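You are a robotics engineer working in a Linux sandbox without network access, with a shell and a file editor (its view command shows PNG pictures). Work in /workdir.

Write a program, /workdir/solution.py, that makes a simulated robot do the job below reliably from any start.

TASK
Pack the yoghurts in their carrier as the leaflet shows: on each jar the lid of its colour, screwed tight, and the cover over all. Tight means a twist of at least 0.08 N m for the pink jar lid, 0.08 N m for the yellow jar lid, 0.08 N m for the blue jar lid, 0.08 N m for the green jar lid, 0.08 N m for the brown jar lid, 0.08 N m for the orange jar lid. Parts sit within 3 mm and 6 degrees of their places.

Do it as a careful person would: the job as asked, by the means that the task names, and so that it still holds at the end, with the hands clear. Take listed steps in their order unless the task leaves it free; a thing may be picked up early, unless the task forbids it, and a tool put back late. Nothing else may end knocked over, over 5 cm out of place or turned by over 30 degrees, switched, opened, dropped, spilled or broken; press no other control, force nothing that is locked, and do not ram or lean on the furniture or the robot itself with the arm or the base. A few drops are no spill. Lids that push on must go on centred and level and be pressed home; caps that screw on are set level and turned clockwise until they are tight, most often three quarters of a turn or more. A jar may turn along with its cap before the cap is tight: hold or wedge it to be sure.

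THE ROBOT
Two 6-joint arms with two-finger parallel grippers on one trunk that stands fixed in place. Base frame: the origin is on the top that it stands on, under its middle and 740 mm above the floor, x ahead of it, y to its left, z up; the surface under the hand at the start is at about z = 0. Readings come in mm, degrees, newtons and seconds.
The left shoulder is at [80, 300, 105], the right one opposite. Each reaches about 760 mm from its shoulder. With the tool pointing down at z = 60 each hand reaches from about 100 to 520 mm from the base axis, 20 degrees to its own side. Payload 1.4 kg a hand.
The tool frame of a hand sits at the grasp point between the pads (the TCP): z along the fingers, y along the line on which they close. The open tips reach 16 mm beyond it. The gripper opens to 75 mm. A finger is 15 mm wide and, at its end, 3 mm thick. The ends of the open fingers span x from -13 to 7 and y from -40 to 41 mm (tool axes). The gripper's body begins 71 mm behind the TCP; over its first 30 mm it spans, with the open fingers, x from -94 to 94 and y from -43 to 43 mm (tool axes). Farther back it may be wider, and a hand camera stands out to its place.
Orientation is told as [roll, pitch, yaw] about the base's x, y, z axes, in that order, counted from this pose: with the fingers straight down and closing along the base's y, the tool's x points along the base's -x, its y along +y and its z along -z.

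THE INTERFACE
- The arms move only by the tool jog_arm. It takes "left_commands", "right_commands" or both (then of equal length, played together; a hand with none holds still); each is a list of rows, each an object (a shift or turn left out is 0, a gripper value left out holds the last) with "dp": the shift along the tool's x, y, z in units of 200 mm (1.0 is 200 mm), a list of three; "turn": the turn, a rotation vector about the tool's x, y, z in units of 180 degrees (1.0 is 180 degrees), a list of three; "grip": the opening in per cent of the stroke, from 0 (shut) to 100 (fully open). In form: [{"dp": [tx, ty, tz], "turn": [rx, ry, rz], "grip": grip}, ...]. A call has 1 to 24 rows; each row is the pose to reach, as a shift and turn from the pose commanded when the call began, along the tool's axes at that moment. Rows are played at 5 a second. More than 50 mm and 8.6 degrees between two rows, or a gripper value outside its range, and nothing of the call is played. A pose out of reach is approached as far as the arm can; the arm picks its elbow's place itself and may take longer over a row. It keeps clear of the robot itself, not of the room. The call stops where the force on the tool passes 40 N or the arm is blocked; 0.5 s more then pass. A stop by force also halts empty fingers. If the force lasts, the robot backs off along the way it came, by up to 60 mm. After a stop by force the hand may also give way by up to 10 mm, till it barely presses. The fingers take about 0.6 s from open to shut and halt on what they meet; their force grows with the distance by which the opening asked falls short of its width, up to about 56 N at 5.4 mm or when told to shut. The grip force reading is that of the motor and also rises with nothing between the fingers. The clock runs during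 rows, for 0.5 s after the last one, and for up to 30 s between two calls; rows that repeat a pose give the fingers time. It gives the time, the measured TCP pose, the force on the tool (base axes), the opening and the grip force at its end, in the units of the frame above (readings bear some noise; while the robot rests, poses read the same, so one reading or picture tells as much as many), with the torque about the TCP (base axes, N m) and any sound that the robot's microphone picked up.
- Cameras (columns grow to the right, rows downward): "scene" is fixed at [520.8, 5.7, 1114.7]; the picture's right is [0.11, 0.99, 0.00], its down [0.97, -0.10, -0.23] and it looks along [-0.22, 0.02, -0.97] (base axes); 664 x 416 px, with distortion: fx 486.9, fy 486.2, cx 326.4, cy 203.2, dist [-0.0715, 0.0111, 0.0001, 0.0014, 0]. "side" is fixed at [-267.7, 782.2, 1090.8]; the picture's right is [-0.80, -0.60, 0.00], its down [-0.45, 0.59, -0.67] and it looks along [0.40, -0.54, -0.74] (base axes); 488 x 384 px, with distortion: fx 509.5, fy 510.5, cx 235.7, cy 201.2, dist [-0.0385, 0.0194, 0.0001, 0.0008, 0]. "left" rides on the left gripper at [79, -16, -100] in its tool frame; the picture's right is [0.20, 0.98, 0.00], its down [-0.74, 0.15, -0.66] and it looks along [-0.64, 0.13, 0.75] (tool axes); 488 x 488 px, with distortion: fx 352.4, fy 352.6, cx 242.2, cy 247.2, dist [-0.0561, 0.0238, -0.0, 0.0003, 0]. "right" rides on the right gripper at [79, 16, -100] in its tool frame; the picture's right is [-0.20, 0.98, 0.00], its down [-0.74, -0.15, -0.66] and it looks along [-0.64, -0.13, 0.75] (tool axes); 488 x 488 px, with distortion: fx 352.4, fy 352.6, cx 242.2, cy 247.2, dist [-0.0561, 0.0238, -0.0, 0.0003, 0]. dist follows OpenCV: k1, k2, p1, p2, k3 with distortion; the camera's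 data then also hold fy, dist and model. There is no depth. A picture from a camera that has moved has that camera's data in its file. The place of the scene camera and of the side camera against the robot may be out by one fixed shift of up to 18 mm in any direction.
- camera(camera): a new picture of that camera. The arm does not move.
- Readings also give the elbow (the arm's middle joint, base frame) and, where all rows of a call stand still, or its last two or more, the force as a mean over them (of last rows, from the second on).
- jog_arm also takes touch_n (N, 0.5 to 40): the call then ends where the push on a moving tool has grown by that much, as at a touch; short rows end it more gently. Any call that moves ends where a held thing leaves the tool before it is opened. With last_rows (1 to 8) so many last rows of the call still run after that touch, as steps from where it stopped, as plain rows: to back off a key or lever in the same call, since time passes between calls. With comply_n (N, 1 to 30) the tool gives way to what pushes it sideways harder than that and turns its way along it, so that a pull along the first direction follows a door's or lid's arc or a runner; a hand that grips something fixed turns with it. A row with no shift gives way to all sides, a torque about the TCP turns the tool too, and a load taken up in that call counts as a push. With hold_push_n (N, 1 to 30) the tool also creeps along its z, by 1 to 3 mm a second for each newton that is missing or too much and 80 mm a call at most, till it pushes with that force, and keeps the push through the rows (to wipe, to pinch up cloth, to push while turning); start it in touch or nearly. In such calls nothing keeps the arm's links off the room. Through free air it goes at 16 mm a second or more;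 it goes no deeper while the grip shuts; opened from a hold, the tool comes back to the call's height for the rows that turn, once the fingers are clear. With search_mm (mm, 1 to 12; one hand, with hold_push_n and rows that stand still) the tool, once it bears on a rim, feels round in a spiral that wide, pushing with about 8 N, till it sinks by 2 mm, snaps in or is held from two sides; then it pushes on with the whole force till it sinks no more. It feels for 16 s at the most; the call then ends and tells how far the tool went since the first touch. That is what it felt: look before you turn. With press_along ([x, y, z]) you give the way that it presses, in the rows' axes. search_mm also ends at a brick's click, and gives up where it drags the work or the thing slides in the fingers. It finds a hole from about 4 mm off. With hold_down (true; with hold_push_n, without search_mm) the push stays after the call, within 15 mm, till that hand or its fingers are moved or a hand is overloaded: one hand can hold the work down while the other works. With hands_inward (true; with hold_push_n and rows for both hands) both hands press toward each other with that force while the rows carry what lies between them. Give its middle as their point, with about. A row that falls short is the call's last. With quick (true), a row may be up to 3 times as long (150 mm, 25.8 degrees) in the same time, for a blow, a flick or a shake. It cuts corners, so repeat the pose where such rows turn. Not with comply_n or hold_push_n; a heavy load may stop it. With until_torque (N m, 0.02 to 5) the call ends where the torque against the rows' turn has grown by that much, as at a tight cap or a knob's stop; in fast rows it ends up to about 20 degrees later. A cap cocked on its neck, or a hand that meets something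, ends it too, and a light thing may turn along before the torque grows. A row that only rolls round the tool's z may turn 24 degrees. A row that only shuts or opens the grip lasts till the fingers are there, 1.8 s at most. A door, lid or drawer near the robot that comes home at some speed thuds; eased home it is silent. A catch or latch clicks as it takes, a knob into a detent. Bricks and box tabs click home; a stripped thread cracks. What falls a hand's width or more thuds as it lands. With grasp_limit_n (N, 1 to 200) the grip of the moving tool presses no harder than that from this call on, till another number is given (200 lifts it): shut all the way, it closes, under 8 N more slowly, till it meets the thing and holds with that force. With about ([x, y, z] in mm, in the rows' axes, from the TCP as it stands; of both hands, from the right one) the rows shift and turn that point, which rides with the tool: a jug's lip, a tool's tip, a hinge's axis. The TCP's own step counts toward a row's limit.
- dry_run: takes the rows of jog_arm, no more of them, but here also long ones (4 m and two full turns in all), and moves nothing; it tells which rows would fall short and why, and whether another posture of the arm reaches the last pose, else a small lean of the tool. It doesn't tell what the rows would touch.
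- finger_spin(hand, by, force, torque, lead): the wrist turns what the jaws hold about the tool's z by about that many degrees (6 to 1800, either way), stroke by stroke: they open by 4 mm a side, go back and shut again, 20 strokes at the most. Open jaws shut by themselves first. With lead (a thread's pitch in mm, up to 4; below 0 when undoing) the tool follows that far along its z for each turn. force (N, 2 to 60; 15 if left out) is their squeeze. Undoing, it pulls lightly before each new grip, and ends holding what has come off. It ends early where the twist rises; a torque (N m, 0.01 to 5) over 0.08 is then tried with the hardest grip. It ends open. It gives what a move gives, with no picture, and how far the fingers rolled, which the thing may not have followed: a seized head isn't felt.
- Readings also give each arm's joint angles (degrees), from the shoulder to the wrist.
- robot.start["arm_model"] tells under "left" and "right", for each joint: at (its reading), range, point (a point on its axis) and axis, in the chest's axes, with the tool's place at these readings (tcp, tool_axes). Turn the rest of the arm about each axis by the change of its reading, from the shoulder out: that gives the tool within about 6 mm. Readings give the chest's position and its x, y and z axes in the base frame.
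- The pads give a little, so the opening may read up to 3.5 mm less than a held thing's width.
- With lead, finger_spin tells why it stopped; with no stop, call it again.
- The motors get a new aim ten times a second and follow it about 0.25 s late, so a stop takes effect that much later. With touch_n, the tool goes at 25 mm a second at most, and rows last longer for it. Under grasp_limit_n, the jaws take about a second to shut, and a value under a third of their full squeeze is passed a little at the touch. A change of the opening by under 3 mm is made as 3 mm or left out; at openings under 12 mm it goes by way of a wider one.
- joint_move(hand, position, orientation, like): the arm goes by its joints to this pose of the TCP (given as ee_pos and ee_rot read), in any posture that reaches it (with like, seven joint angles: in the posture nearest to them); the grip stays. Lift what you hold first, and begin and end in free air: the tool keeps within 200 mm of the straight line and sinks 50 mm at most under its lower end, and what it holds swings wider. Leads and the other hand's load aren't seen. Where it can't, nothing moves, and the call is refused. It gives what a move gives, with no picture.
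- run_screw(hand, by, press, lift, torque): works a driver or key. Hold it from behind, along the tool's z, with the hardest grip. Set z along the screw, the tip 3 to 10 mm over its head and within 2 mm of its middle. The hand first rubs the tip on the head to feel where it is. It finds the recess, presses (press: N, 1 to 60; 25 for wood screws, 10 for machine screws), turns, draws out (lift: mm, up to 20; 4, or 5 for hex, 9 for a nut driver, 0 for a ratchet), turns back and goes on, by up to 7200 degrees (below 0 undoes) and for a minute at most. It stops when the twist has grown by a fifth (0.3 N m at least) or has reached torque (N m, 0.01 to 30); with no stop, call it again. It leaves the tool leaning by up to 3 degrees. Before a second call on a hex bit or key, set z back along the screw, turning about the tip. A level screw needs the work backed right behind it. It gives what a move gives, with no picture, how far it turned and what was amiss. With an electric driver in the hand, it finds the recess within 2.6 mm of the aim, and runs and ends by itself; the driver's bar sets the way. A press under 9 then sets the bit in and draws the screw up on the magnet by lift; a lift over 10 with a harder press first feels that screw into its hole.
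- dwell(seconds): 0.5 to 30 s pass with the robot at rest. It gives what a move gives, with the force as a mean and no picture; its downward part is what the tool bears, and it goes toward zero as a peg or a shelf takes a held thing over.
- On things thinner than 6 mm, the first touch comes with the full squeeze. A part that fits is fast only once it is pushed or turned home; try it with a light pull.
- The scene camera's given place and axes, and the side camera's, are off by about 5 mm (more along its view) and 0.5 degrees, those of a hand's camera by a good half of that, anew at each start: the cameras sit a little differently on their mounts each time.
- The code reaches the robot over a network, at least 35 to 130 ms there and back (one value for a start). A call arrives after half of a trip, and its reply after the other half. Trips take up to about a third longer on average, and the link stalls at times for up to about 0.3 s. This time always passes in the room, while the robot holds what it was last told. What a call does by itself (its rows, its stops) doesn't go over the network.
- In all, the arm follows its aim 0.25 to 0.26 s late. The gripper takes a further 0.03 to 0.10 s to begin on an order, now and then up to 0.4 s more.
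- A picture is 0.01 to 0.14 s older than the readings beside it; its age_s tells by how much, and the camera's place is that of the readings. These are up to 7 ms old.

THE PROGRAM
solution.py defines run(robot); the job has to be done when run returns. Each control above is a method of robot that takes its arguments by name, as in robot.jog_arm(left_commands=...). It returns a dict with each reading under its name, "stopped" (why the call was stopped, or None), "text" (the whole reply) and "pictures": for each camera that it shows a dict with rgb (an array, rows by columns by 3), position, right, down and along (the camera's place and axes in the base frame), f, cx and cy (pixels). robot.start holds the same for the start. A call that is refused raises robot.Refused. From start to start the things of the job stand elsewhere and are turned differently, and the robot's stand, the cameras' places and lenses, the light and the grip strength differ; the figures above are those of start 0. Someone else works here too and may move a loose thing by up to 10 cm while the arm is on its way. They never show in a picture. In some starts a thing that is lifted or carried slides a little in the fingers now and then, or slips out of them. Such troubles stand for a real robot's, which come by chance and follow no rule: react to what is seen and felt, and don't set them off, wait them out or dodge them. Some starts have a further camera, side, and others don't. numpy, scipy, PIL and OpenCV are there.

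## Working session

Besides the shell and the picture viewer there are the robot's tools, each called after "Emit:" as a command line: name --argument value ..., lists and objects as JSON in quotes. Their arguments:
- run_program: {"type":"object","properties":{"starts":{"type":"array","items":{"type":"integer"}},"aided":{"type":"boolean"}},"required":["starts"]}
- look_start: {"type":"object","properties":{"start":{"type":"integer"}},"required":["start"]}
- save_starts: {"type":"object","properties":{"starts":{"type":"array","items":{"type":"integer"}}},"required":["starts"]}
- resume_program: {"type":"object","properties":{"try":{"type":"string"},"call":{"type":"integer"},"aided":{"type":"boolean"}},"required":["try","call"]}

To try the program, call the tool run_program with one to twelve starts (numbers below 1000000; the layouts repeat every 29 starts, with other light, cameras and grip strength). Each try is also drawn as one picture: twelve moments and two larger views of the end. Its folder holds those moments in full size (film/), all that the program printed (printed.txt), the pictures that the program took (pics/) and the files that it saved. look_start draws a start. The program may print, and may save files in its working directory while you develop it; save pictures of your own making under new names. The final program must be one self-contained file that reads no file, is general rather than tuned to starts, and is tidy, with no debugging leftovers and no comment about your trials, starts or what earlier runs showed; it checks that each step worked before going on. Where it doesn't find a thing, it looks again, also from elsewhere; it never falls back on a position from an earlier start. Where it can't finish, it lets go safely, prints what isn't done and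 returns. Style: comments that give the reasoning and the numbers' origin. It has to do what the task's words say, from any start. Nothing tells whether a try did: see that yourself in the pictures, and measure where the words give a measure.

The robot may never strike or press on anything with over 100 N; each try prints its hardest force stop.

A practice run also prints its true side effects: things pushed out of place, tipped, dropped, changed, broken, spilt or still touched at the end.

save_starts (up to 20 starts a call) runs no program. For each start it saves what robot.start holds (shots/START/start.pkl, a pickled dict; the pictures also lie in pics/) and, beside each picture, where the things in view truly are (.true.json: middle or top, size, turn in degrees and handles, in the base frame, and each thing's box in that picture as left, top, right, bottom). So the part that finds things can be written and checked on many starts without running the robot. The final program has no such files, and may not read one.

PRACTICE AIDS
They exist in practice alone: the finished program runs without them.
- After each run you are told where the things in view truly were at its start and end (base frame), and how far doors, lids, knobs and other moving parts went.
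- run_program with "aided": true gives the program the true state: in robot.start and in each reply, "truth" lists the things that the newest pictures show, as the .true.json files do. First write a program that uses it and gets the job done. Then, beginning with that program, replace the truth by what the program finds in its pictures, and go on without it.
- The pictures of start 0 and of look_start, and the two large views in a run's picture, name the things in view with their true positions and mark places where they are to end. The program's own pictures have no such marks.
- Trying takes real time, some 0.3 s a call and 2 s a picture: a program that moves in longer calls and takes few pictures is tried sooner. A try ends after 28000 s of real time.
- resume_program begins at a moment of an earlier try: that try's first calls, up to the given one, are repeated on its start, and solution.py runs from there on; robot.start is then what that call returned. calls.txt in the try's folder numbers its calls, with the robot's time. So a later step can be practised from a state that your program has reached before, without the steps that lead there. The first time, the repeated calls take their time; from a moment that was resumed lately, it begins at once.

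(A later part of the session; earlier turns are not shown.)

```bash
cd /workdir && cat src/30_arm.py src/40_view.py
```

```text
# ---------------------------------------------------------------- driving an arm

PARKED = np.array([0., -55., 118., 75., 0., 0.])                # folded back over the arm's own base


class Trouble(Exception):
    """A step did not go as planned."""


def rocking(degrees):
    """Offsets from the aim for all joints. Each lasts two rows, as the motors follow a quarter second late."""
    return np.outer(np.repeat(degrees, 2), [.7, 1, 1, 1, 1, 1])


class Link:
    """The robot and its latest readings."""

    def __init__(self, robot):
        self.robot, self.readings = robot, dict(robot.start)

    def call(self, control, **arguments):
        try:
            reply = getattr(self.robot, control)(**arguments)
        except self.robot.Refused as refusal:
            raise Trouble(f'{control} was refused: {refusal}')
        self.readings.update(reply)
        return reply


class Arm:
    """One arm. Its true joint angles q are the read ones plus offsets, and its true base lies a little off the told
    one. Both are found by looking at the carrier."""

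    def __init__(self, link, name):
        self.link, self.name, self.side = link, name, 1 if name == 'left' else -1
        self.base = self.told_base = np.array([60., 300. * self.side, 105.])
        self.offsets = np.zeros(6)
        self.mount = np.zeros(6)                # how the camera truly sits, against its told place in the tool frame
        self.white = np.zeros(3)                # the log of the colour in which that camera shows white
        self.aim = self.read_pose()             # the pose commanded last; rows count from it
        self.aim_known = False
        self.first_q = self.q
        self.landmark = None                    # the carrier's pose as this arm's camera has been finding it
        self.held, self.grip = None, None       # the thing in the hand, and its pose in the tool frame

    def reading(self, key):
        return self.link.readings[f'{self.name}_{key}']

    def read_pose(self):
        return pose(Rotation.from_euler('xyz', self.reading('ee_rot'), degrees=True).as_matrix() @ DOWN,
                    self.reading('ee_pos'))

    @property
    def q(self):
        return inverse(self.told_base, self.read_pose()) + self.offsets

    @property
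    def tool(self):
        return self.forward(self.q)

    @property
    def width(self):
        return self.reading('gripper_width')

    def forward(self, q):
        return forward(self.base, q)

    def solve(self, M):
        return inverse(self.base, M)

    def limits(self):
        """The ranges, less two degrees, as both the readings and the true angles have to keep to them."""
        low, high = JOINT_MIN + np.maximum(self.offsets, 0) + 2, JOINT_MAX + np.minimum(self.offsets, 0) - 2
        low[2] = FOREARM_BEND + 16              # a nearly straight elbow could tip over
        return low, high

    def clamp(self, q):
        low, high = self.limits()
        return np.clip(q, low + .1, high - .1)

    def slack(self, q):
        """Degrees left to the nearest end of a range; negative where there is no solution."""
        low, high = self.limits()
        return np.nan_to_num(np.minimum(q - low, high - q).min(-1), nan=-1)

    def pedestal(self):
        x, y, _ = self.base
        return [Prism(shift(x, y, 82), (48, 48, 82), 48), block((x - 46, y - 110, 0), (x + 46, y + 110, 20))]

    def load(self):
        """Balls round what the hand holds, in the tool frame."""
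        return place_balls(self.grip, BALLS[self.held.kind]) if self.held else None

    @property
    def parked(self):
        return abs(self.q - PARKED).max() < 6

    @property
    def holds_squarely(self):
        """The pads give, so that a held thing reads up to 3.5 mm narrower than it is."""
        half = COVER_BAR.half if self.has_cover else SHAPES[self.held.kind][0].half
        return -4.5 < self.width - 2 * half[np.argmax(abs(self.held.side_held(self.grip)))] < 2.5

    @property
    def has_cover(self):
        return self.held is not None and self.held.kind == 'cover'

    def idle_postures(self):
        """Where the arm is while the other one works. With the cover it stays to be looked at, and then sinks."""
        if not self.has_cover:
            return [PARKED]
        return [q for q in self.solve(shift(z=[0, -40, -80]) @ self.tool) if np.isfinite(q).all()]

    def trunk(self, q):
        _, shoulder, elbow, wrist, _, _ = skeleton(self.base, q)
        return self.pedestal() + [rod(shoulder, elbow, 45), rod(elbow, wrist, 45)]

    def prisms(self, q, berth=0):
        tool, _, _, _, hub, ahead = skeleton(self.base, q)
        hand = [rod(hub, hub + 75 * ahead, 38), Prism(tool @ shift(5, 0, -145), (105, 60, 85), 30),
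                Prism(tool @ shift(-22, 0, -22), (34, self.width / 2 + 20, 40), 10)]
        return self.trunk(q) + [Prism(part.at, part.half + berth, part.radius + berth) for part in hand]

    def load_prisms(self, q):
        return self.held.prisms(self.forward(q) @ self.grip) if self.held else []

    def commands(self, q, opening):
        steps = [untwist(step) for step in inv(self.aim) @ forward(self.told_base, q - self.offsets)]
        grip = {} if opening is None else {'grip': 100 * opening / FULL_OPENING}
        return {f'{self.name}_commands': [{'dp': (step[:3] / 200).tolist(), 'turn': (step[3:] / 180).tolist(), **grip}
                                          for step in steps]}

    def would_go(self, poses, opening):
        """The robot keeps a margin round itself that only it knows exactly. The rows that lead up to the poses,
        by way of a straighter elbow, don't count."""
        q = self.solve(poses)
        lead = np.linspace(self.q_aim, self.clamp(q[0] - [0, 0, 20, 0, 0, 0]), 10)
        text = self.link.call('dry_run', **self.commands(np.r_[lead, q], opening))['text']
        short = re.search(r'fall short: row [\d, ]*?(\d+) \(', text)
        return not short or int(short[1]) <= len(lead)

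    def play(self, q, opening=None, **options):
        """Plays rows given as true joint angles, and tells why they were stopped, if they were."""
        for part in np.array_split(q, -(-len(q) // 24)):
            reply = self.link.call('jog_arm', **self.commands(part, opening), **options)
            self.aim = forward(self.told_base, part[-1] - self.offsets)
            stopped = reply['stopped'] or ('a row fell short' if 'out of reach' in reply['text'] else None)
            if stopped:
                self.aim, self.aim_known = self.read_pose(), False
                return stopped
        return None

    @property
    def q_aim(self):
        return inverse(self.told_base, self.aim) + self.offsets

    def rows_along(self, corners, step):
        """Rows along a path in joint space, within a row's limits, starting and ending gently."""
        fine = np.concatenate([np.linspace(a, b, 40) for a, b in zip(corners[:-1], corners[1:])])
        tools = self.forward(fine)
        moves = inv(tools[:-1]) @ tools[1:]
        turns = np.degrees(np.arccos(np.clip((np.trace(moves, axis1=1, axis2=2) - 2) / 2, -1, 1)))
        gone = np.r_[0, np.cumsum(np.maximum(norm(moves[:, :3, 3]) / step, turns / 7.5) + 1e-9)]
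        count = int(np.ceil(gone[-1]))
        shares = np.cumsum([.5] + [1] * (count - 1) + [.5])
        return np.stack([np.interp(shares / shares[-1] * gone[-1], gone, joint) for joint in fine.T], 1)

    def follow_rows(self, q, opening=None):
        stopped = self.play(q, opening)
        if stopped:
            raise Trouble(f'the {self.name} arm was stopped: {stopped}')

    def follow(self, corners, step=40., opening=None):
        self.follow_rows(self.rows_along([self.q_aim, *corners], step), opening)

    def straight(self, M, step=15.):
        """Moves the aim along a straight line to a pose."""
        start = self.forward(self.q_aim)
        way = untwist(inv(start) @ M)
        q = self.solve(np.array([start @ twist(way * t) for t in np.linspace(0, 1, 7)[1:]]))
        if np.isnan(q).any():
            raise Trouble(f'a straight move is out of the {self.name} arm\'s reach')
        self.follow(self.clamp(q), step)

    def nudge(self, x=0, y=0, z=0, step=15.):
        self.straight(shift(x, y, z) @ self.forward(self.q_aim), step)

    def aim_for(self, M):
        """The joint angles to aim at for the tool to get to a pose, given how far the soft arm is off its aim."""
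        q = self.solve(M)
        if np.isnan(q).any():
            raise Trouble(f'a pose is out of the {self.name} arm\'s reach')
        return self.clamp(q + self.q_aim - self.q)

    def miss(self, M):
        return norm(self.tool[:3, 3] - M[:3, 3])

    def steer(self, M, tolerance=2.):
        """Takes the tool straight to a pose. Friction leaves it up to 6 mm off its aim, so twice that off the pose
        where a joint turns round. If it stays that far off, it has met something."""
        for most in 14, 9, 9:
            self.straight(self.forward(self.aim_for(M)))
            if self.miss(M) > most:
                raise Trouble(f'the {self.name} hand met something on its way')
            if self.miss(M) < tolerance:
                return

    def settle(self, M):
        """Takes the tool to a pose close by within a millimetre. The joints stick within half a degree of their
        aim, so they are rocked by a little more than that, and then ever less."""
        if self.miss(M) > 9 or norm(untwist(inv(self.tool) @ M)[3:]) > 4:
            self.steer(M, 9)
        for _ in range(3):
            self.follow_rows(self.aim_for(M) + rocking([.85, -.72, .6, -.5, .4, -.3, 0]))
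            if self.miss(M) < 1:
                return

    def glide(self, poses):
        """Takes the settled tool slowly through poses close by. Rocked by as much as they stick, the joints don't lag."""
        corners = np.array([self.q_aim] + [self.aim_for(M) for M in poses])
        rows = np.stack([np.interp(np.arange(1, 25), np.linspace(0, 22, len(corners)), joint) for joint in corners.T], 1)
        self.follow_rows(rows + rocking([*np.resize([.55, -.55], 11), 0]))

    def set_opening(self, opening, **options):
        stopped = self.link.call('jog_arm', **{f'{self.name}_commands': [{'grip': 100 * opening / FULL_OPENING}] * 2},
                                 **options)['stopped']
        if stopped:
            self.aim, self.aim_known = self.read_pose(), False

    def find_aim(self):
        """Rows count from the commanded pose, which no reading tells after a stop. In free air a move by the
        joints, which takes an absolute pose, makes it known again."""
        if not self.aim_known:
            here = self.read_pose()
            angles = Rotation.from_matrix(here[:3, :3] @ DOWN).as_euler('xyz', degrees=True)
            try:
                self.link.call('joint_move', hand=self.name, position=here[:3, 3].tolist(), orientation=angles.tolist())
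            except Trouble:
                return
            self.aim, self.aim_known = here, True


# ---------------------------------------------------------------- pictures

def told_eye(side):
    """The told pose of a hand camera in the tool frame (x right, y down, z along its view)."""
    return twist((78.6, -16.2, -99., -34.33, -27.98, 74.72) if side > 0 else (78.6, 16.3, -99.4, -29.49, -36.2, 96.87))


def sample(image, pixels):
    flat = np.clip(pixels.reshape(-1, 2), -1, 4000).astype(np.float32)
    count = len(flat)
    flat = np.resize(flat, (count // 1000 + 1, 1000, 2))        # remap takes no very long rows
    values = cv2.remap(image, flat, None, cv2.INTER_LINEAR, borderMode=cv2.BORDER_REPLICATE)
    return values.reshape((-1,) + image.shape[2:])[:count].reshape(pixels.shape[:-1] + image.shape[2:])


# Measured tints. Each spreads along a line, from its glossy to its shaded look.
TINTS = {'pink': ((.45, .22), (.68, .3)), 'yellow': ((.06, -.6), (.2, -1.5)), 'blue': ((-.16, .42), (-.47, .7)),
         'green': ((-.4, -.5), (-.7, -.72)), 'brown': ((.26, -.06), (.44, -.38)), 'orange': ((.42, -.55), (.66, -1.15)),
         'sheen': ((.33, -.17), (.45, -.5)), 'grey to wood': ((-.15, .18), (.21, -.3)),
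         'berry yoghurts': ((-.01, .28), (.19, .08)), 'green and yellow yoghurt': ((-.05, -.23), (.06, -.3)),
         'chocolate yoghurt': ((.15, -.1), (.24, -.22))}


def off_line(tints, start, end):
    x, y, (dx, dy) = tints[..., 0] - start[0], tints[..., 1] - start[1], (end[0] - start[0], end[1] - start[1])
    along = np.clip((x * dx + y * dy) / (dx * dx + dy * dy), 0, 1)
    return np.hypot(x - along * dx, y - along * dy)


class View:
    """One picture of a hand camera."""

    recent = collections.OrderedDict()          # images made from pictures; keeping all would fill the memory

    def __init__(self, arm, picture, blockers=()):
        self.arm, self.opening = arm, arm.width
        if arm.held and arm.held.kind == 'lid':
            self.opening += 6                   # its flanks show just in front of the fingers and must not be masked
        self.blockers = list(blockers)          # prisms round the parts of the robot that hide things from it
        self.rgb = picture['rgb']
        self.focal = np.array([picture['f'], picture.get('fy', picture['f'])])
        self.centre = np.array([picture['cx'], picture['cy']])
        self.distortion = np.asarray(picture.get('dist', np.zeros(5)), float)
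        told = pose(np.c_[picture['right'], picture['down'], picture['along']], picture['position'])
        self.q_read = inverse(arm.told_base, told @ inv(told_eye(arm.side)))
        self.update()

    def update(self):
        """Works out what depends on the arm's calibration."""
        self.eye = twist(self.arm.mount) @ told_eye(self.arm.side)
        self.tool = self.arm.forward(self.q_read + self.arm.offsets)
        self.at = self.tool @ self.eye
        self.stamp, self.colours = object(), None

    def pixels(self, points):
        """Where points given in the camera's frame show in the picture."""
        xy = points[..., :2] / np.maximum(points[..., 2:], 1)
        x, y = xy[..., 0], xy[..., 1]
        k1, k2, p1, p2 = self.distortion[:4]
        r2 = np.minimum(x * x + y * y, 2)       # beyond the picture's corners the polynomial means nothing
        k = 1 + k1 * r2 + k2 * r2 * r2
        bent = np.stack([x * k + 2 * p1 * x * y + p2 * (r2 + 2 * x * x),
                         y * k + p1 * (r2 + 2 * y * y) + 2 * p2 * x * y], -1)
        return np.where(points[..., 2:] > 1, bent * self.focal + self.centre, -1000.)

    def project(self, points):
        return self.pixels((points - self.at[:3, 3]) @ self.at[:3, :3])

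    def rays(self, pixels):
        K = np.array([[self.focal[0], 0, self.centre[0]], [0, self.focal[1], self.centre[1]], [0, 0, 1]])
        xy = cv2.undistortPoints(np.reshape(pixels, (-1, 1, 2)).astype(float), K, self.distortion)[:, 0]
        return np.c_[xy, np.ones(len(xy))] @ self.at[:3, :3].T

    def on_level(self, pixels, z):
        """The points at height z that show at these pixels."""
        rays = self.rays(pixels)
        return self.at[:3, 3] + rays * ((z - self.at[2, 3]) / np.minimum(rays[:, 2], -1e-3))[:, None]

    def cached(self, key, make):
        key = self.stamp, key
        View.recent[key] = image = View.recent.pop(key) if key in View.recent else make()
        if len(View.recent) > 45:
            View.recent.popitem(last=False)
        return image

    def hand_mask(self):
        """1 where the picture shows the room, 0 on the fingers, their rail and the picture's rim."""
        mask = np.zeros(self.rgb.shape[:2], np.uint8)
        mask[2:-2, 2:-2] = 1
        parts = [np.array([(x, sign * (self.opening / 2 + y), z) for z, least, thickness in pair
                           for x in (least, FINGER_EDGE) for y in (0, thickness)])
                 for sign in (-1, 1) for pair in zip(FINGER[:-1], FINGER[1:])]
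        parts.append(np.array(combinations((-94, 9), (-62, 62), (-70, -100))).T)
        for corners in parts:
            seen = self.pixels(carry(inv(self.eye), corners))
            hull = cv2.convexHull(np.round(seen).astype(np.int32))
            cv2.fillConvexPoly(mask, hull, 0)
            cv2.polylines(mask, [hull], True, 0, 5 if self.arm.mount.any() else 24)
        return mask.astype(np.float32)

    @property
    def free(self):
        return self.cached('free', self.hand_mask)

    @property
    def smooth(self):
        return self.cached('smooth', lambda: cv2.GaussianBlur(self.rgb.astype(np.float32), (0, 0), .7))

    @property
    def lightness(self):
        """High on white things only, whatever the exposure: the log of the weakest colour."""
        return self.cached('lightness', lambda: np.log(self.smooth.min(2) + 20))

    @property
    def tint(self):
        """The logs of red and of blue over green: zero on white, and much the same in light and shade."""
        def make():
            logs = np.log(self.smooth + 4) - self.arm.white
            return (logs[..., ::2] - logs[..., 1:2]).astype(np.float32)
        return self.cached('tint', make)

    @property
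    def blueness(self):
        return self.cached('blueness', lambda: self.tint[..., 1] - self.tint[..., 0])

    def likeness(self, pixels):
        """1 where the picture looks as it does at these pixels, in colour and lightness."""
        logs = self.cached('logs', lambda: np.log(self.smooth + 10))
        look = np.round(20 * np.median(sample(logs, pixels), 0)) / 20
        return self.cached(tuple(look), lambda: np.exp(-5 * ((logs - look) ** 2).sum(2)))

    def sort_colours(self):
        away = {key: off_line(self.tint, *ends) for key, ends in TINTS.items()}
        # Orange under a sheen has the tint of brown, but brown is darker than most of a picture.
        bright = np.log((self.smooth[..., 0] + 4) / np.float32(np.percentile(self.smooth[::4, ::4, 0] + 4, 75)))
        away['brown'] += .6 * np.maximum(bright + .2, 0)
        away['orange'] = np.minimum(away['orange'], away.pop('sheen') + .6 * np.maximum(-bright, 0))
        first = second = np.full_like(bright, np.inf)
        for values in away.values():
            first, second = np.minimum(first, values), np.minimum(second, np.maximum(first, values))
        for key in POCKETS:
            other = np.where(away[key] > first, first, second)
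            yield key, (255 * np.clip(1.8 * other / (other + away[key] + .01) - .45, 0, 1)).astype(np.uint8)

    def colour(self, name):
        """1 where the picture has the colour of this lid and label, falling to 0 toward any other known tint."""
        self.colours = self.colours or dict(self.sort_colours())
        return self.cached(name, lambda: self.colours[name] / np.float32(255))


def sweet_poses(arm, target, distances):
    """Tool poses from which the camera sees the target in the part of its picture that the fingers leave free."""
    target = np.asarray(target, float)
    outward = target - arm.base
    bearing, slant, spin, distance = combinations(np.arange(-180, 180, 20), (0, 12, 24, 36, 48, 60),
                                                  np.arange(-180, 180, 30), distances)
    ray = rot(2, np.degrees(np.arctan2(outward[1], outward[0])) + bearing) @ rot(1, -slant)
    R = ray @ rot(2, spin) @ DOWN @ rot(1, 21)  # that part lies 21 degrees off the tool's z
    camera = target + distance[:, None] * ray[..., 2]
    return pose(R, camera - R @ told_eye(arm.side)[:3, 3])


# ---------------------------------------------------------------- fitting a shape's edges to pictures

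class Edges:
    """Points on edges of a shape, in its own frame, with each edge's direction and a way toward the side on which
    the image is high. A step of less than `least` in the image counts as no edge.

    With `sharp`, any change of colour in the picture counts as a step as long as the image is high beside it."""

    def __init__(self, points, along, inward, image, least, weight=1., sharp=False):
        self.points, self.along, self.inward = points, along, inward
        self.image, self.least, self.weight, self.sharp = image, least, weight, sharp


def hidden(view, points, prisms):
    """Which points lie behind one of the prisms. Each line of sight is probed where it passes the prism."""
    way, length = unit(view.at[:3, 3] - points), norm(view.at[:3, 3] - points)
    result = np.zeros(len(points), bool)
    for prism in [*prisms, *view.blockers]:
        offset, size = prism.at[:3, 3] - points, norm(prism.half)
        along = (offset * way).sum(1)
        near = np.flatnonzero((norm(offset - along[:, None] * way) < size) & (along > -size) & ~result)
        if len(near):
            steps = np.clip(along[near, None] + np.linspace(-size, size, 19), 4, length[near, None])
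            result[near] = (prism.distance(points[near, None] + way[near, None] * steps[..., None]) < 1.5).any(1)
    return result


def seek_edges(view, at, edges, reach, prisms):
    """Looks across each edge for the steepest step within reach (pixels).

    Gives the points that can be seen, the pixels of their steps, the normals there, and which have a step."""
    points = carry(at, edges.points)
    pixels = view.project(points)
    along = unit(view.project(points + edges.along @ at[:3, :3].T) - pixels)
    normals = along[:, ::-1] * [1, -1]
    inward = view.project(points + edges.inward @ at[:3, :3].T) - pixels
    normals *= np.where((inward * normals).sum(1) < 0, -1, 1)[:, None]
    pitch = max(.5, reach / 8)
    offsets = np.arange(-round(reach / pitch) - 3, round(reach / pitch) + 4) * pitch
    across = pixels[:, None] + offsets[:, None] * normals[:, None]
    free = sample(view.free, across) > .99
    seen = free[:, abs(offsets) < 2.1].all(1) & ~hidden(view, points, prisms)
    profile = sample(edges.image, across)
    steps = profile[:, 4:] - profile[:, :-4]
    if edges.sharp:
        rgb = sample(view.smooth, across)
        inner = sample(edges.image, across[:, 4:] + normals[:, None])
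        steps = inner * norm(rgb[:, 4:] - rgb[:, :-4]) / (rgb.mean((1, 2)) + 20)[:, None]
    steps *= free[:, 4:] & free[:, :-4]
    offsets = offsets[2:-2]
    k = 1 + (steps * (1 - .4 * (offsets / reach) ** 2))[:, 1:-1].argmax(1)          # prefer the nearer of two steps
    before, peak, after = (steps[np.arange(len(k)), k + d] for d in (-1, 0, 1))
    offset = offsets[k] + pitch * np.clip(.5 * (before - after) / np.minimum(before - 2 * peak + after, -1e-6), -1, 1)
    return edges.points[seen], (pixels + offset[:, None] * normals)[seen], normals[seen], (peak > edges.least)[seen]


NUDGES = np.array([twist(x) for x in np.r_[np.zeros((1, 6)), .1 * np.eye(6)]])


def snap(at, views, outline, reaches, prior=None, prisms=()):
    """Moves a pose until the shape's edges lie on steps in the views, searching ever less far (reaches, in mm).

    outline(at, view) lists the shape's Edges; prior(poses) gives further residuals, in standard deviations. The
    last view is trusted; calibration leaves each of the others about 2 mm off against it.
    Returns the pose, and for each view how many edge points lie on a step and how many can be seen."""
    shifts = np.zeros((len(views), 3))
    stiffness = np.r_[[.004] * 6, [1 / 2 ** 2] * (shifts.size - 3), [1e6] * 3]
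    for reach in reaches:
        found = []
        for k, view in enumerate(views):
            own = at @ shift(*shifts[k])
            far = max(reach * view.focal[0] / max(norm(at[:3, 3] - view.at[:3, 3]), 60), 2)         # in pixels
            found += [(k, far, edges.weight, *seek_edges(view, own, edges, far, prisms))
                      for edges in outline(own, view) if len(edges.points)]
        for _ in range(3):
            near = at @ NUDGES
            parts = [] if prior is None else [(len(views) - 1, prior(near))]
            for k, far, weight, points, steps, normals, good in found:
                pixels = views[k].project(carry(near, points[good] + shifts[k]))
                miss = ((pixels - steps[good]) * normals[good]).sum(-1)
                # Errors along an edge are alike, so a point is trusted to 1.5 pixels only; far ones are outliers.
                parts.append((k, miss * weight / 1.5 / np.sqrt(1 + (miss[0] / (.25 * far)) ** 2)))
            curvature, gradient = np.diag(stiffness), stiffness * np.r_[np.zeros(6), shifts.ravel()]
            for k, rows in parts:
                slopes = np.zeros((len(stiffness), rows.shape[1]))
                slopes[:6] = (rows[1:] - rows[0]) / .1
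                slopes[6 + 3 * k:9 + 3 * k] = slopes[:3]
                curvature += slopes @ slopes.T
                gradient += slopes @ rows[0]
            step = -np.linalg.solve(curvature, gradient)
            at, shifts = at @ twist(step[:6]), shifts + step[6:].reshape(-1, 3)
    support = np.zeros((len(views), 2))
    for k, far, weight, points, steps, normals, good in found:
        miss = ((views[k].project(carry(at, points + shifts[k])) - steps) * normals).sum(-1)
        support[k] += weight * np.array([(good & (abs(miss) < .6 * far)).sum(), len(points)])
    return at, support


def staying_near(at, mm, degrees):
    """A prior for poses close to this one."""
    def residuals(poses):
        off = inv(at) @ poses
        return np.c_[off[:, :3, 3] / mm, np.degrees(off[:, (2, 0, 1), (1, 2, 0)]) / degrees]
    return residuals


def rectangle(half_x, half_y, z, spacing, middle=(0, 0)):
    """Points along a level rectangle's sides, with the outward normals there."""
    points, normals = [], []
    for normal in np.array([(1, 0), (-1, 0), (0, 1), (0, -1)]):
        half = abs(normal[::-1]) @ (half_x, half_y)
        for t in np.linspace(5 - half, half - 5, max(int(2 * half / spacing), 2)):
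            points.append((*(middle + normal * (half_x, half_y) + t * abs(normal[::-1])), z))
            normals.append((*normal, 0.))
    return np.array(points), np.array(normals)


UP = np.array([0., 0., 1.])
```

```bash
cd /workdir && cat src/45_carrier.py src/50_pots.py
```

```text
# ---------------------------------------------------------------- the carrier, and calibration on it
# Measured in pictures: a 224 x 152 top with six square pockets, on a base that is 6 mm wider all round.

POCKET_HALF, POCKET_FLOOR, LEDGE = 26.1, -12., 8.
CARRIER_TOP = np.array([112., 76., 18.])
# The leaflet's "from above" picture: pink, yellow, blue in the far row, green, brown, orange in the near one.
POCKETS = {'pink': (-76, 40), 'yellow': (0, 40), 'blue': (76, 40),
           'green': (-76, -40), 'brown': (0, -40), 'orange': (76, -40)}
POCKET_RIMS = [np.concatenate(part) for part in
               zip(*(rectangle(POCKET_HALF, POCKET_HALF, CARRIER_TOP[2], 8, middle) for middle in POCKETS.values()))]
TOP_RIM = rectangle(*CARRIER_TOP, 12)
CARRIER_Z = 2 * BOARD_HALF[2] + CARRIER_HALF[2]


def facing(at, view, points, normals):
    """The cosine between each normal and the way to the camera."""
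    return (unit(carry(inv(at), view.at[None, :3, 3]) - points) * normals).sum(-1)


def carrier_outline(at, view):
    points, normals = POCKET_RIMS
    edges = [Edges(points, np.cross(normals, UP), normals, view.lightness, .035)]
    points, normals = TOP_RIM
    edges.append(Edges(points, np.cross(normals, UP), -normals, view.lightness, .035))
    return edges


def carrier_guesses(view, count):
    """Poses at which the picture, flattened onto the level of the carrier's top, looks most like that top."""
    cell, half = 5., 28
    x, y = np.meshgrid(np.arange(40, 760, cell), np.arange(-520, 520, cell), indexing='ij')
    pixels = view.project(np.stack([x, y, np.full_like(x, CARRIER_Z + CARRIER_TOP[2])], -1))
    free = (sample(view.free, pixels) > .5).astype(np.float32)
    flat = sample(cv2.GaussianBlur(view.lightness, (0, 0), 2), pixels) * free
    grid = np.stack(np.meshgrid(*[np.arange(-half, half + 1) * cell] * 2, indexing='ij'), -1)
    guesses = []
    for yaw in np.arange(-160, 20, 6):
        u, v = np.moveaxis(abs(grid @ rot(2, yaw)[:2, :2]), -1, 0)
        inside = ((u < 112) & (v < 76)).astype(np.float32)
        white = inside * ~((abs(wrap(u, 76)) < 25) & (abs(v - 40) < 25))
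        area, bright, total, on_white, squares = (
            cv2.filter2D(image, -1, kernel, borderType=cv2.BORDER_CONSTANT) for image, kernel in
            ((free, inside), (free, white), (flat, inside), (flat, white), (flat * flat, inside)))
        area = np.maximum(area, 1)
        spread = np.maximum(squares - total ** 2 / area, 0) + .005 * area
        match = (on_white - total * bright / area) / np.sqrt(spread * np.maximum(bright - bright ** 2 / area, 1))
        match *= np.sqrt(area / inside.sum())
        peaks = np.argwhere((match == cv2.dilate(match, np.ones((9, 9)))) & (match > .25))
        guesses += [(match[i, j], x[i, j], y[i, j], yaw) for i, j in peaks]
    chosen = []
    for guess in sorted(guesses, reverse=True):
        if len(chosen) < count and all(np.hypot(guess[1] - c[1], guess[2] - c[2]) > 20 or
                                       abs(wrap(guess[3] - c[3], 180)) > 8 for c in chosen):
            chosen.append(guess)
    return [shift(x, y, CARRIER_Z) @ turn(2, yaw) for _, x, y, yaw in chosen]


def see_carrier(view, expected=None, search=True, prisms=lambda at: (), outline=carrier_outline):
    """The carrier's pose as this view shows it, or None."""
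    def lying_flat(poses):
        return np.c_[np.degrees(poses[:, :2, 2]) / 3, (poses[:, 2, 3] - CARRIER_Z) / 8] * view.arm.mount.any()

    def fit(guess, reaches):
        at, support = snap(guess, [view], outline, reaches, lying_flat, prisms(guess))
        on_steps, seen = support[0]
        plausible = tilt(at) < 12 and abs(at[2, 3] - CARRIER_Z) < 45 and on_steps > max(40, .6 * seen)
        return (3 * on_steps - 2 * seen, at) if plausible else (-np.inf, None)

    if expected is not None:
        at = fit(expected, (5, 3, 1.5, 1, 1))[1]
        if at is not None or not search:
            return at
    guesses = carrier_guesses(view, 8)
    if expected is not None:
        guesses += [expected @ shift(x, y) for x, y in zip(*combinations((-18, 0, 18), (-18, 0, 18)))]
        guesses = [at @ turn(2, 180 * np.round(heading(inv(at) @ expected) / 180)) for at in guesses]
    fits = [fit(guess, (16, 12, 8, 5, 3, 1.5, 1)) for guess in guesses]
    return max(fits, key=lambda f: f[0], default=(0, None))[1]


def white_of(sightings):
    """The log of the colour of the carrier's white top in these views."""
    strip = np.array([(x, 0, CARRIER_TOP[2]) for x in range(-100, 101, 10)])
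    colours = np.concatenate([sample(view.rgb, pixels)[sample(view.free, pixels) > .9]
                              for view, at in sightings for pixels in [view.pixels(carry(at, strip))]]) + 4.
    return np.median(np.log(colours / colours[:, 1:2]), 0)


def errors_of(arm, z):
    """An arm's joint offsets, camera mount and base for 15 numbers given in standard deviations.

    The spreads were measured: most of the error lies in the wrist, and whatever the offsets are, the tool's place
    reads about right in the posture in which the arm starts."""
    offsets = z[:6] * (.7, .6, .7, 3, 1.5, 2.2)
    mount = z[6:12] * (2.5, 2.5, 2.5, .3, .3, .3)
    moved = forward(arm.told_base, arm.first_q + offsets) - forward(arm.told_base, arm.first_q)
    return offsets, mount, arm.told_base - moved[:3, 3] + (-2.5, -1.5, 0) + 2 * z[12:]


def calibrate(arms, sightings):
    """Finds each arm's errors from views of the carrier, and gives the carrier's last pose.

    A sighting is a view with the carrier's pose in its camera's frame. All must put the carrier at one place, or at
    two if it was moved in between."""
    noise = np.array([.5, .5, .5, .15, .15, .15])
    seen = np.array([at for _, at in sightings])
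    rough = np.array([view.at for view, _ in sightings]) @ seen
    halves = np.round((heading(rough) - heading(rough[-1])) / 180)      # the carrier looks the same both ways round
    seen, rough = seen @ turn(2, 180 * halves), rough @ turn(2, 180 * halves)
    q_read = np.array([view.q_read for view, _ in sightings])
    owner = np.array([arms.index(view.arm) for view, _ in sightings])

    def solve(first_after):
        def places(z):
            return np.array([shift(*rough[k, :2, 3], CARRIER_Z) @ turn(2, heading(rough[k])) @
                             twist(part * [30, 30, .6, .4, .4, 5]) for k, part in ((0, z[30:36]), (-1, z[36:]))])

        def residuals(z):
            miss = inv(places(z))[(np.arange(len(seen)) >= first_after).astype(int)]
            for k, arm in enumerate(arms):
                offsets, mount, base = errors_of(arm, z[15 * k:15 * k + 15])
                own = owner == k
                miss[own] = (miss[own] @ forward(base, q_read[own] + offsets) @ twist(mount) @
                             told_eye(arm.side) @ seen[own])
            turns = Rotation.from_matrix(miss[:, :3, :3]).as_rotvec(degrees=True)
            return np.r_[(np.c_[miss[:, :3, 3], turns] / noise).ravel(), z]

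        rough_fit = least_squares(residuals, np.zeros(42), loss='soft_l1', f_scale=3, max_nfev=15)
        fit = least_squares(residuals, rough_fit.x, loss='cauchy', f_scale=3, max_nfev=15)
        return fit.cost + (15 if first_after else 0), fit.x, places(fit.x)[1]

    best = solve(0)
    if best[0] > 15 + 5 * len(seen):            # noise alone costs about 3 a view
        best = min([best] + [solve(k) for k in range(1, len(seen))], key=lambda fit: fit[0])
    for k, arm in enumerate(arms):
        arm.offsets, arm.mount, arm.base = errors_of(arm, best[1][15 * k:15 * k + 15])
        if k in owner:
            arm.white = white_of([sighting for sighting in sightings if sighting[0].arm is arm])
    return best[2]


# ---------------------------------------------------------------- seeing lids and jars
# A lid is seen by its colour. The glass of a jar hardly shows, so a jar is seen by its label band. Both are a loop
# round their z axis, the lid's closed by two faces.

BAND_Z = 5.2                                    # the band's middle lies this far above the jar's


def matt(cosine):
    """1 where a lid's flat face shows its colour, 0 where it is seen at such a slant that it only gleams."""
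    return np.clip((abs(cosine) - .25) / .15, 0, 1)


class Loop:
    def __init__(self, half, corner, half_height, closed):
        self.half_height = half_height
        flat, arc = 2 * (half - corner), np.pi / 2 * corner
        quarter, gone = combinations(range(4), (np.arange(14) + .5) / 14 * (flat + arc))
        self.normals = rot(2, 90 * quarter + np.degrees(np.maximum(gone - flat, 0) / corner))[..., 0]
        sides = rot(2, 90 * quarter)
        self.ring = flat / 2 * sides[..., 0] + (np.minimum(gone, flat) - flat / 2)[:, None] * sides[..., 1]
        self.ring += corner * self.normals
        # The skin: points, and their normals made as long as the area that each stands for. The rows miss the text.
        area = (flat + arc) / 7 * half_height / 2
        skin = [(self.ring[k % 2::2] + z * half_height * UP, area * self.normals[k % 2::2])
                for k, z in enumerate((-.8, -.4, .4, .8))]
        for end in (UP, -UP) if closed else ():
            skin.append((half * sunflower(50) + half_height * end, np.tile(np.pi * half ** 2 / 50 * end, (50, 1))))
        self.points, self.areas = (np.concatenate(part) for part in zip(*skin))

    def overlap(self, poses, view, colour):
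        """For each pose the area (mm2) that would show in the view, and how much of that has the colour."""
        way = unit(carry(inv(poses), view.at[None, :3, 3]) - self.points)
        pixels = view.project(carry(poses, self.points))
        shown = np.maximum((way * self.areas).sum(-1), 0) * sample(view.free, pixels)
        shown *= np.where(self.areas[:, 2] == 0, 1, matt(way[..., 2]))
        return shown.sum(-1), (shown * sample(view.colour(colour), pixels)).sum(-1)

    def rim(self, end, at, view, least):
        """The part of the upper (end 1) or lower rim where the side faces the camera."""
        ring = self.ring + end * self.half_height * UP
        keep = facing(at, view, ring, self.normals) > least
        return ring[keep], np.cross(self.normals[keep], UP), np.tile(-end * UP, (keep.sum(), 1))

    def flanks(self, at, view):
        """The two lines at which the side turns away from the camera."""
        side = facing(at, view, self.ring, self.normals)
        k = np.flatnonzero((side > 0) != (np.roll(side, 1) > 0))
        k = np.repeat(k - (abs(side[k - 1]) < abs(side[k])), 4)
        heights = np.resize([-.75, -.45, .45, .75], len(k)) * self.half_height
        return self.ring[k] + np.outer(heights, UP), np.tile(UP, (len(k), 1)), -self.normals[k]


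def sunflower(count):
    """Points spread evenly over the unit disc."""
    k = np.arange(count) + .5
    return rot(2, 137.5 * k)[..., 0] * np.sqrt(k / count)[:, None]


LID, BAND = Loop(23.7, 23.7, 7.7, True), Loop(25., 10., 10.4, False)      # as fitted to pictures
LOOPS = {'lid': LID, 'jar': BAND}
SIDES = {'lid': Loop(23.75, 23.75, 7.9, False), 'jar': BAND}                # for held things; a lid's face may gleam


def loop_outline(kind, colour, held=False):
    def band(at, view):
        return [Edges(*part, view.colour(colour), .06, sharp=True)
                for part in (BAND.rim(1, at, view, .2), BAND.rim(-1, at, view, .2), BAND.flanks(at, view))]

    def lid(at, view):
        """The ribbed side mirrors what is round it, so it is the flat face that counts most. Close by, in the hand,
        the flanks tell the distance."""
        loop, cosine = (SIDES if held else LOOPS)['lid'], facing(at, view, np.zeros(3), UP)[0]
        end, image = np.copysign(1, cosine), view.colour(colour)
        ring = loop.ring + end * loop.half_height * UP
        far = facing(at, view, ring, loop.normals) <= .1
        face = image if matt(cosine) > .7 else view.free
        if held:
            face = view.likeness(view.project(carry(at, ring * (.4, .4, 1))))
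        return [Edges(ring[far], np.cross(loop.normals[far], UP), -loop.normals[far], face, .06, sharp=True),
                Edges(*loop.rim(end, at, view, .1), image, .06, sharp=True),
                Edges(*loop.rim(-end, at, view, .1), image, .06, .5, sharp=True),
                Edges(*loop.flanks(at, view), image, .06, .7 if held else .5, sharp=not held)]

    return lid if kind == 'lid' else band


def colour_round(places, view, colour):
    """The area (mm2) of this colour that shows within 42 mm of each place, and the share of that disc in sight."""
    way = unit(places - view.at[:3, 3])
    across = unit(np.cross(way, view.at[:3, 0]))
    disc = 42 * sunflower(160)
    pixels = view.project(places[:, None] + disc[:, :1] * across[:, None] + disc[:, 1:2] * np.cross(way, across)[:, None])
    free = sample(view.free, pixels)
    return np.pi * 42 ** 2 * (free * sample(view.colour(colour), pixels)).mean(1), free.mean(1)


def patches(view, colour):
    """The rays through the middles of the patches of a colour that are large enough for a lid or a band."""
    mask = cv2.morphologyEx((view.colour(colour) * view.free > .5).astype(np.uint8), cv2.MORPH_OPEN, np.ones((3, 3)))
    _, _, stats, middles = cv2.connectedComponentsWithStats(mask)
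    if len(middles) < 2:
        return np.zeros((0, 3))
    distance = norm(view.on_level(middles[1:], 30) - view.at[:3, 3])
    large = (stats[1:, cv2.CC_STAT_AREA] * (distance / view.focal[0]) ** 2 > 130) & (distance < 650)
    return unit(view.rays(middles[1:]))[large]


def sharpness(view, places):
    return np.minimum(1, 300 / norm(places - view.at[:3, 3])) ** 2


def colour_places(views, colour, room, known):
    """Yields places on the table where the views show this colour, the most agreed on first.

    Each patch is put at the height at which most other views have a patch too. That weeds out the leaflets'
    pictures. Patches in line with a yielded place, or with one of the known things (which may grow), are spent."""
    found = [(k, ray) for k, view in enumerate(views) for ray in patches(view, colour) if ray[2] < -.2]
    if not found:
        return
    owner, rays = (np.array(part) for part in zip(*found))
    eyes, z = np.array([views[k].at[:3, 3] for k in owner]), np.arange(10., 200, 10)
    places = eyes[:, None] + rays[:, None] * ((z - eyes[:, 2:]) / rays[:, 2:])[..., None]
    votes = np.tile(-abs(z - 35) / 400, (len(rays), 1))
    for k, view in enumerate(views):
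        off_ray = norm(np.cross(places[:, :, None] - view.at[:3, 3], rays[owner == k])).min(-1, initial=1e3)
        hit = np.exp(-.5 * (off_ray / 14) ** 2)
        votes += sharpness(view, places[:, 3:4]) * (hit - .3 * (1 - hit) * sample(view.free, view.project(places)))
    places, votes = places[np.arange(len(rays)), votes.argmax(1)], votes.max(1)
    votes[~room.on_table(places) | (places[:, 2] > 115)] = 0
    for _ in range(5):
        for thing in known():
            votes[norm(np.cross(thing.at[:3, 3] - eyes, rays)) < 38] = 0
        if votes.max() <= .1:
            return
        place = places[np.argmax(votes)]
        yield place
        votes[norm(np.cross(place - eyes, rays)) < 28] = 0


def agreement(kind, colour, at, views):
    """How well a loop at this pose and the colour near it cover each other, from 0 to 1, and the area (mm2) that
    this rests on."""
    both = either = 0
    for view in views:
        shown, coloured = LOOPS[kind].overlap(at, view, colour)
        weight = sharpness(view, at[:3, 3])
        both += 2 * weight * coloured
        either += weight * (shown + colour_round(at[None, :3, 3], view, colour)[0][0])
    return both / max(either, 1), either / 2


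def search_loop(kind, colour, place, views):
    """The loop's pose near a place, by breeding poses: those that cover most colour and least else live on."""
    random = np.random.default_rng(0)

    def jiggled(poses, mm, degrees):
        turns = Rotation.from_rotvec(random.normal(0, degrees, (len(poses), 3)), degrees=True).as_matrix()
        return poses @ pose(turns, random.normal(0, mm, (len(poses), 3)))

    poses = np.r_[jiggled(np.tile(pose(p=place), (150, 1, 1)), 7, 10) @ turn(2, random.uniform(0, 90, 150)),
                  jiggled(np.tile(pose(p=place), (450 if kind == 'jar' else 50, 1, 1)), 7, 90)]
    for size in 1, .8, .6, .5, .4, .3, .2, .15:
        gain = 0
        for view in views:
            shown, coloured = LOOPS[kind].overlap(poses, view, colour)
            nearer = norm(place - view.at[:3, 3]) / norm(poses[:, :3, 3] - view.at[:3, 3])
            gain += sharpness(view, place) * nearer ** 2 * (coloured - .5 * shown)
        best = poses[np.argsort(-gain)[:int(6 + 24 * size)]]
        poses = np.r_[best, jiggled(np.resize(best, (180, 4, 4)), 5 * size, 14 * size)]
    return best[0]


def best_views(views, place, colour, count=6):
    """The views that show a place best, the very best last."""
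    worth = []
    for view in views:
        area, share = colour_round(place[None], view, colour)
        worth.append(share[0] ** 2 * np.clip(area[0] / 600, .2, 1) * (300 / norm(place - view.at[:3, 3])) ** 2)
    return [views[k] for k in np.argsort(worth)[-count:] if worth[k] > .03]


YOGHURT_TINTS = {'pink': (.18, .06), 'yellow': (.05, -.27), 'blue': (.04, .15),
                 'green': (-.04, -.23), 'brown': (.2, -.18), 'orange': (.17, -.25)}


def mouth_up(colour, band, views):
    """How much more the pictures look as if the jar's mouth lay along the band's +z than along its -z.

    On one side of the band there is yoghurt. On the other there is the neck, whose glass makes things greener."""
    body = np.array(combinations((-18, -6, 6, 18), (-18, -6, 6, 18), (-20, -26, -32, -36))).T
    neck = 12 * sunflower(20) + 28 * UP
    evidence = 0
    for view, end in itertools.product(views, (1, -1)):
        pixels = view.project(carry(band, np.r_[body, neck] * end))
        counts = sample(view.free, pixels) * (1 - sample(view.colour(colour), pixels))
        tints = sample(view.tint, pixels)
        unlike = np.minimum(norm(tints - YOGHURT_TINTS[colour]), .2)
        unlike[len(body):] = np.clip(tints[len(body):].sum(1) / 2, -.15, .05)
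        evidence -= end * np.average(unlike, weights=counts + 1e-6) * sharpness(view, band[:3, 3])
    return evidence / len(views)


def fit_lid(colour, guess, views):
    """An outline alone leaves a lid's tilt open, so the fit starts from several and the best supported one wins."""
    place = pose(p=guess[:3, 3])
    starts = [place, guess] + [place @ turn(2, way) @ turn(0, 22) for way in range(0, 360, 60)]
    fits = [snap(at, views, loop_outline('lid', colour), (4, 3, 2, 1, 1)) for at in starts]
    at, support = max(fits, key=lambda fit: 2 * fit[1][:, 0].sum() - fit[1][:, 1].sum())
    return (at if at[2, 2] > 0 else at @ turn(0, 180)), support


def fit_jar(colour, band, views):
    """The jar's pose from a guess at its band's, with the mouth taken to be the higher end."""
    band, support = snap(band, views, loop_outline('jar', colour), (4, 3, 2, 1, 1))
    at = band @ shift(z=-BAND_Z)
    return (at if at[2, 2] > 0 else upended(at)), support


def upended(at):
    """The other pose of a jar that has its band in the same place."""
    return at @ shift(z=2 * BAND_Z) @ turn(0, 180)


def loop_pose(thing, at):
    return at @ shift(z=BAND_Z) if thing.kind == 'jar' else at


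def merit(thing, at, support, views):
    """From 0 to 1; true fits reach 0.4 to 0.9, and a lid's shape on a jar or a jar's on a lid mostly under 0.3."""
    cover, area = agreement(thing.kind, thing.colour, loop_pose(thing, at), views)
    on_steps, seen = support.sum(0)
    return cover * on_steps / (seen + 15) * area / (area + 150) * (-5 < at[2, 3] < 140)


def find_pot(thing, place, views):
    """The merit and the pose of a lid or jar near a place. Where glare misleads the search, its last pose helps."""
    chosen, fits = best_views(views, place, thing.colour), [(0, None)]
    guesses = [search_loop(thing.kind, thing.colour, place, chosen)] if chosen else []
    for guess in guesses + ([] if thing.at is None else [loop_pose(thing, thing.at)]):
        chosen = best_views(views, guess[:3, 3], thing.colour)
        if agreement(thing.kind, thing.colour, guess, chosen)[0] >= .45:
            at, support = (fit_lid if thing.kind == 'lid' else fit_jar)(thing.colour, guess, chosen)
            fits.append((merit(thing, at, support, chosen), at))
    return max(fits, key=lambda fit: fit[0])


def outline_of(thing, held=False):
    """The outline of a lid, a jar or the cover, in the thing's own frame."""
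    if thing.kind == 'cover':
        return cover_outline
    outline = loop_outline(thing.kind, thing.colour, held)
    return lambda at, view: moved_edges(outline, at, loop_pose(thing, pose()), view)


def moved_edges(outline, at, within, view):
    """The edges of a shape that sits within another one."""
    parts = outline(at @ within, view)
    for edges in parts:
        edges.points = carry(within, edges.points)
        edges.along, edges.inward = edges.along @ within[:3, :3].T, edges.inward @ within[:3, :3].T
    return parts


def refit(thing, at, views, prior=None, prisms=(), reaches=(8, 6, 5, 4, 3, 2, 1, 1), held=False):
    """Refines a pose that is nearly right. Also gives the share of the outline that the last view bears out."""
    at, support = snap(at, views, outline_of(thing, held), reaches, prior, prisms)
    return at, support[-1, 0] / (support[-1, 1] + 6)
```

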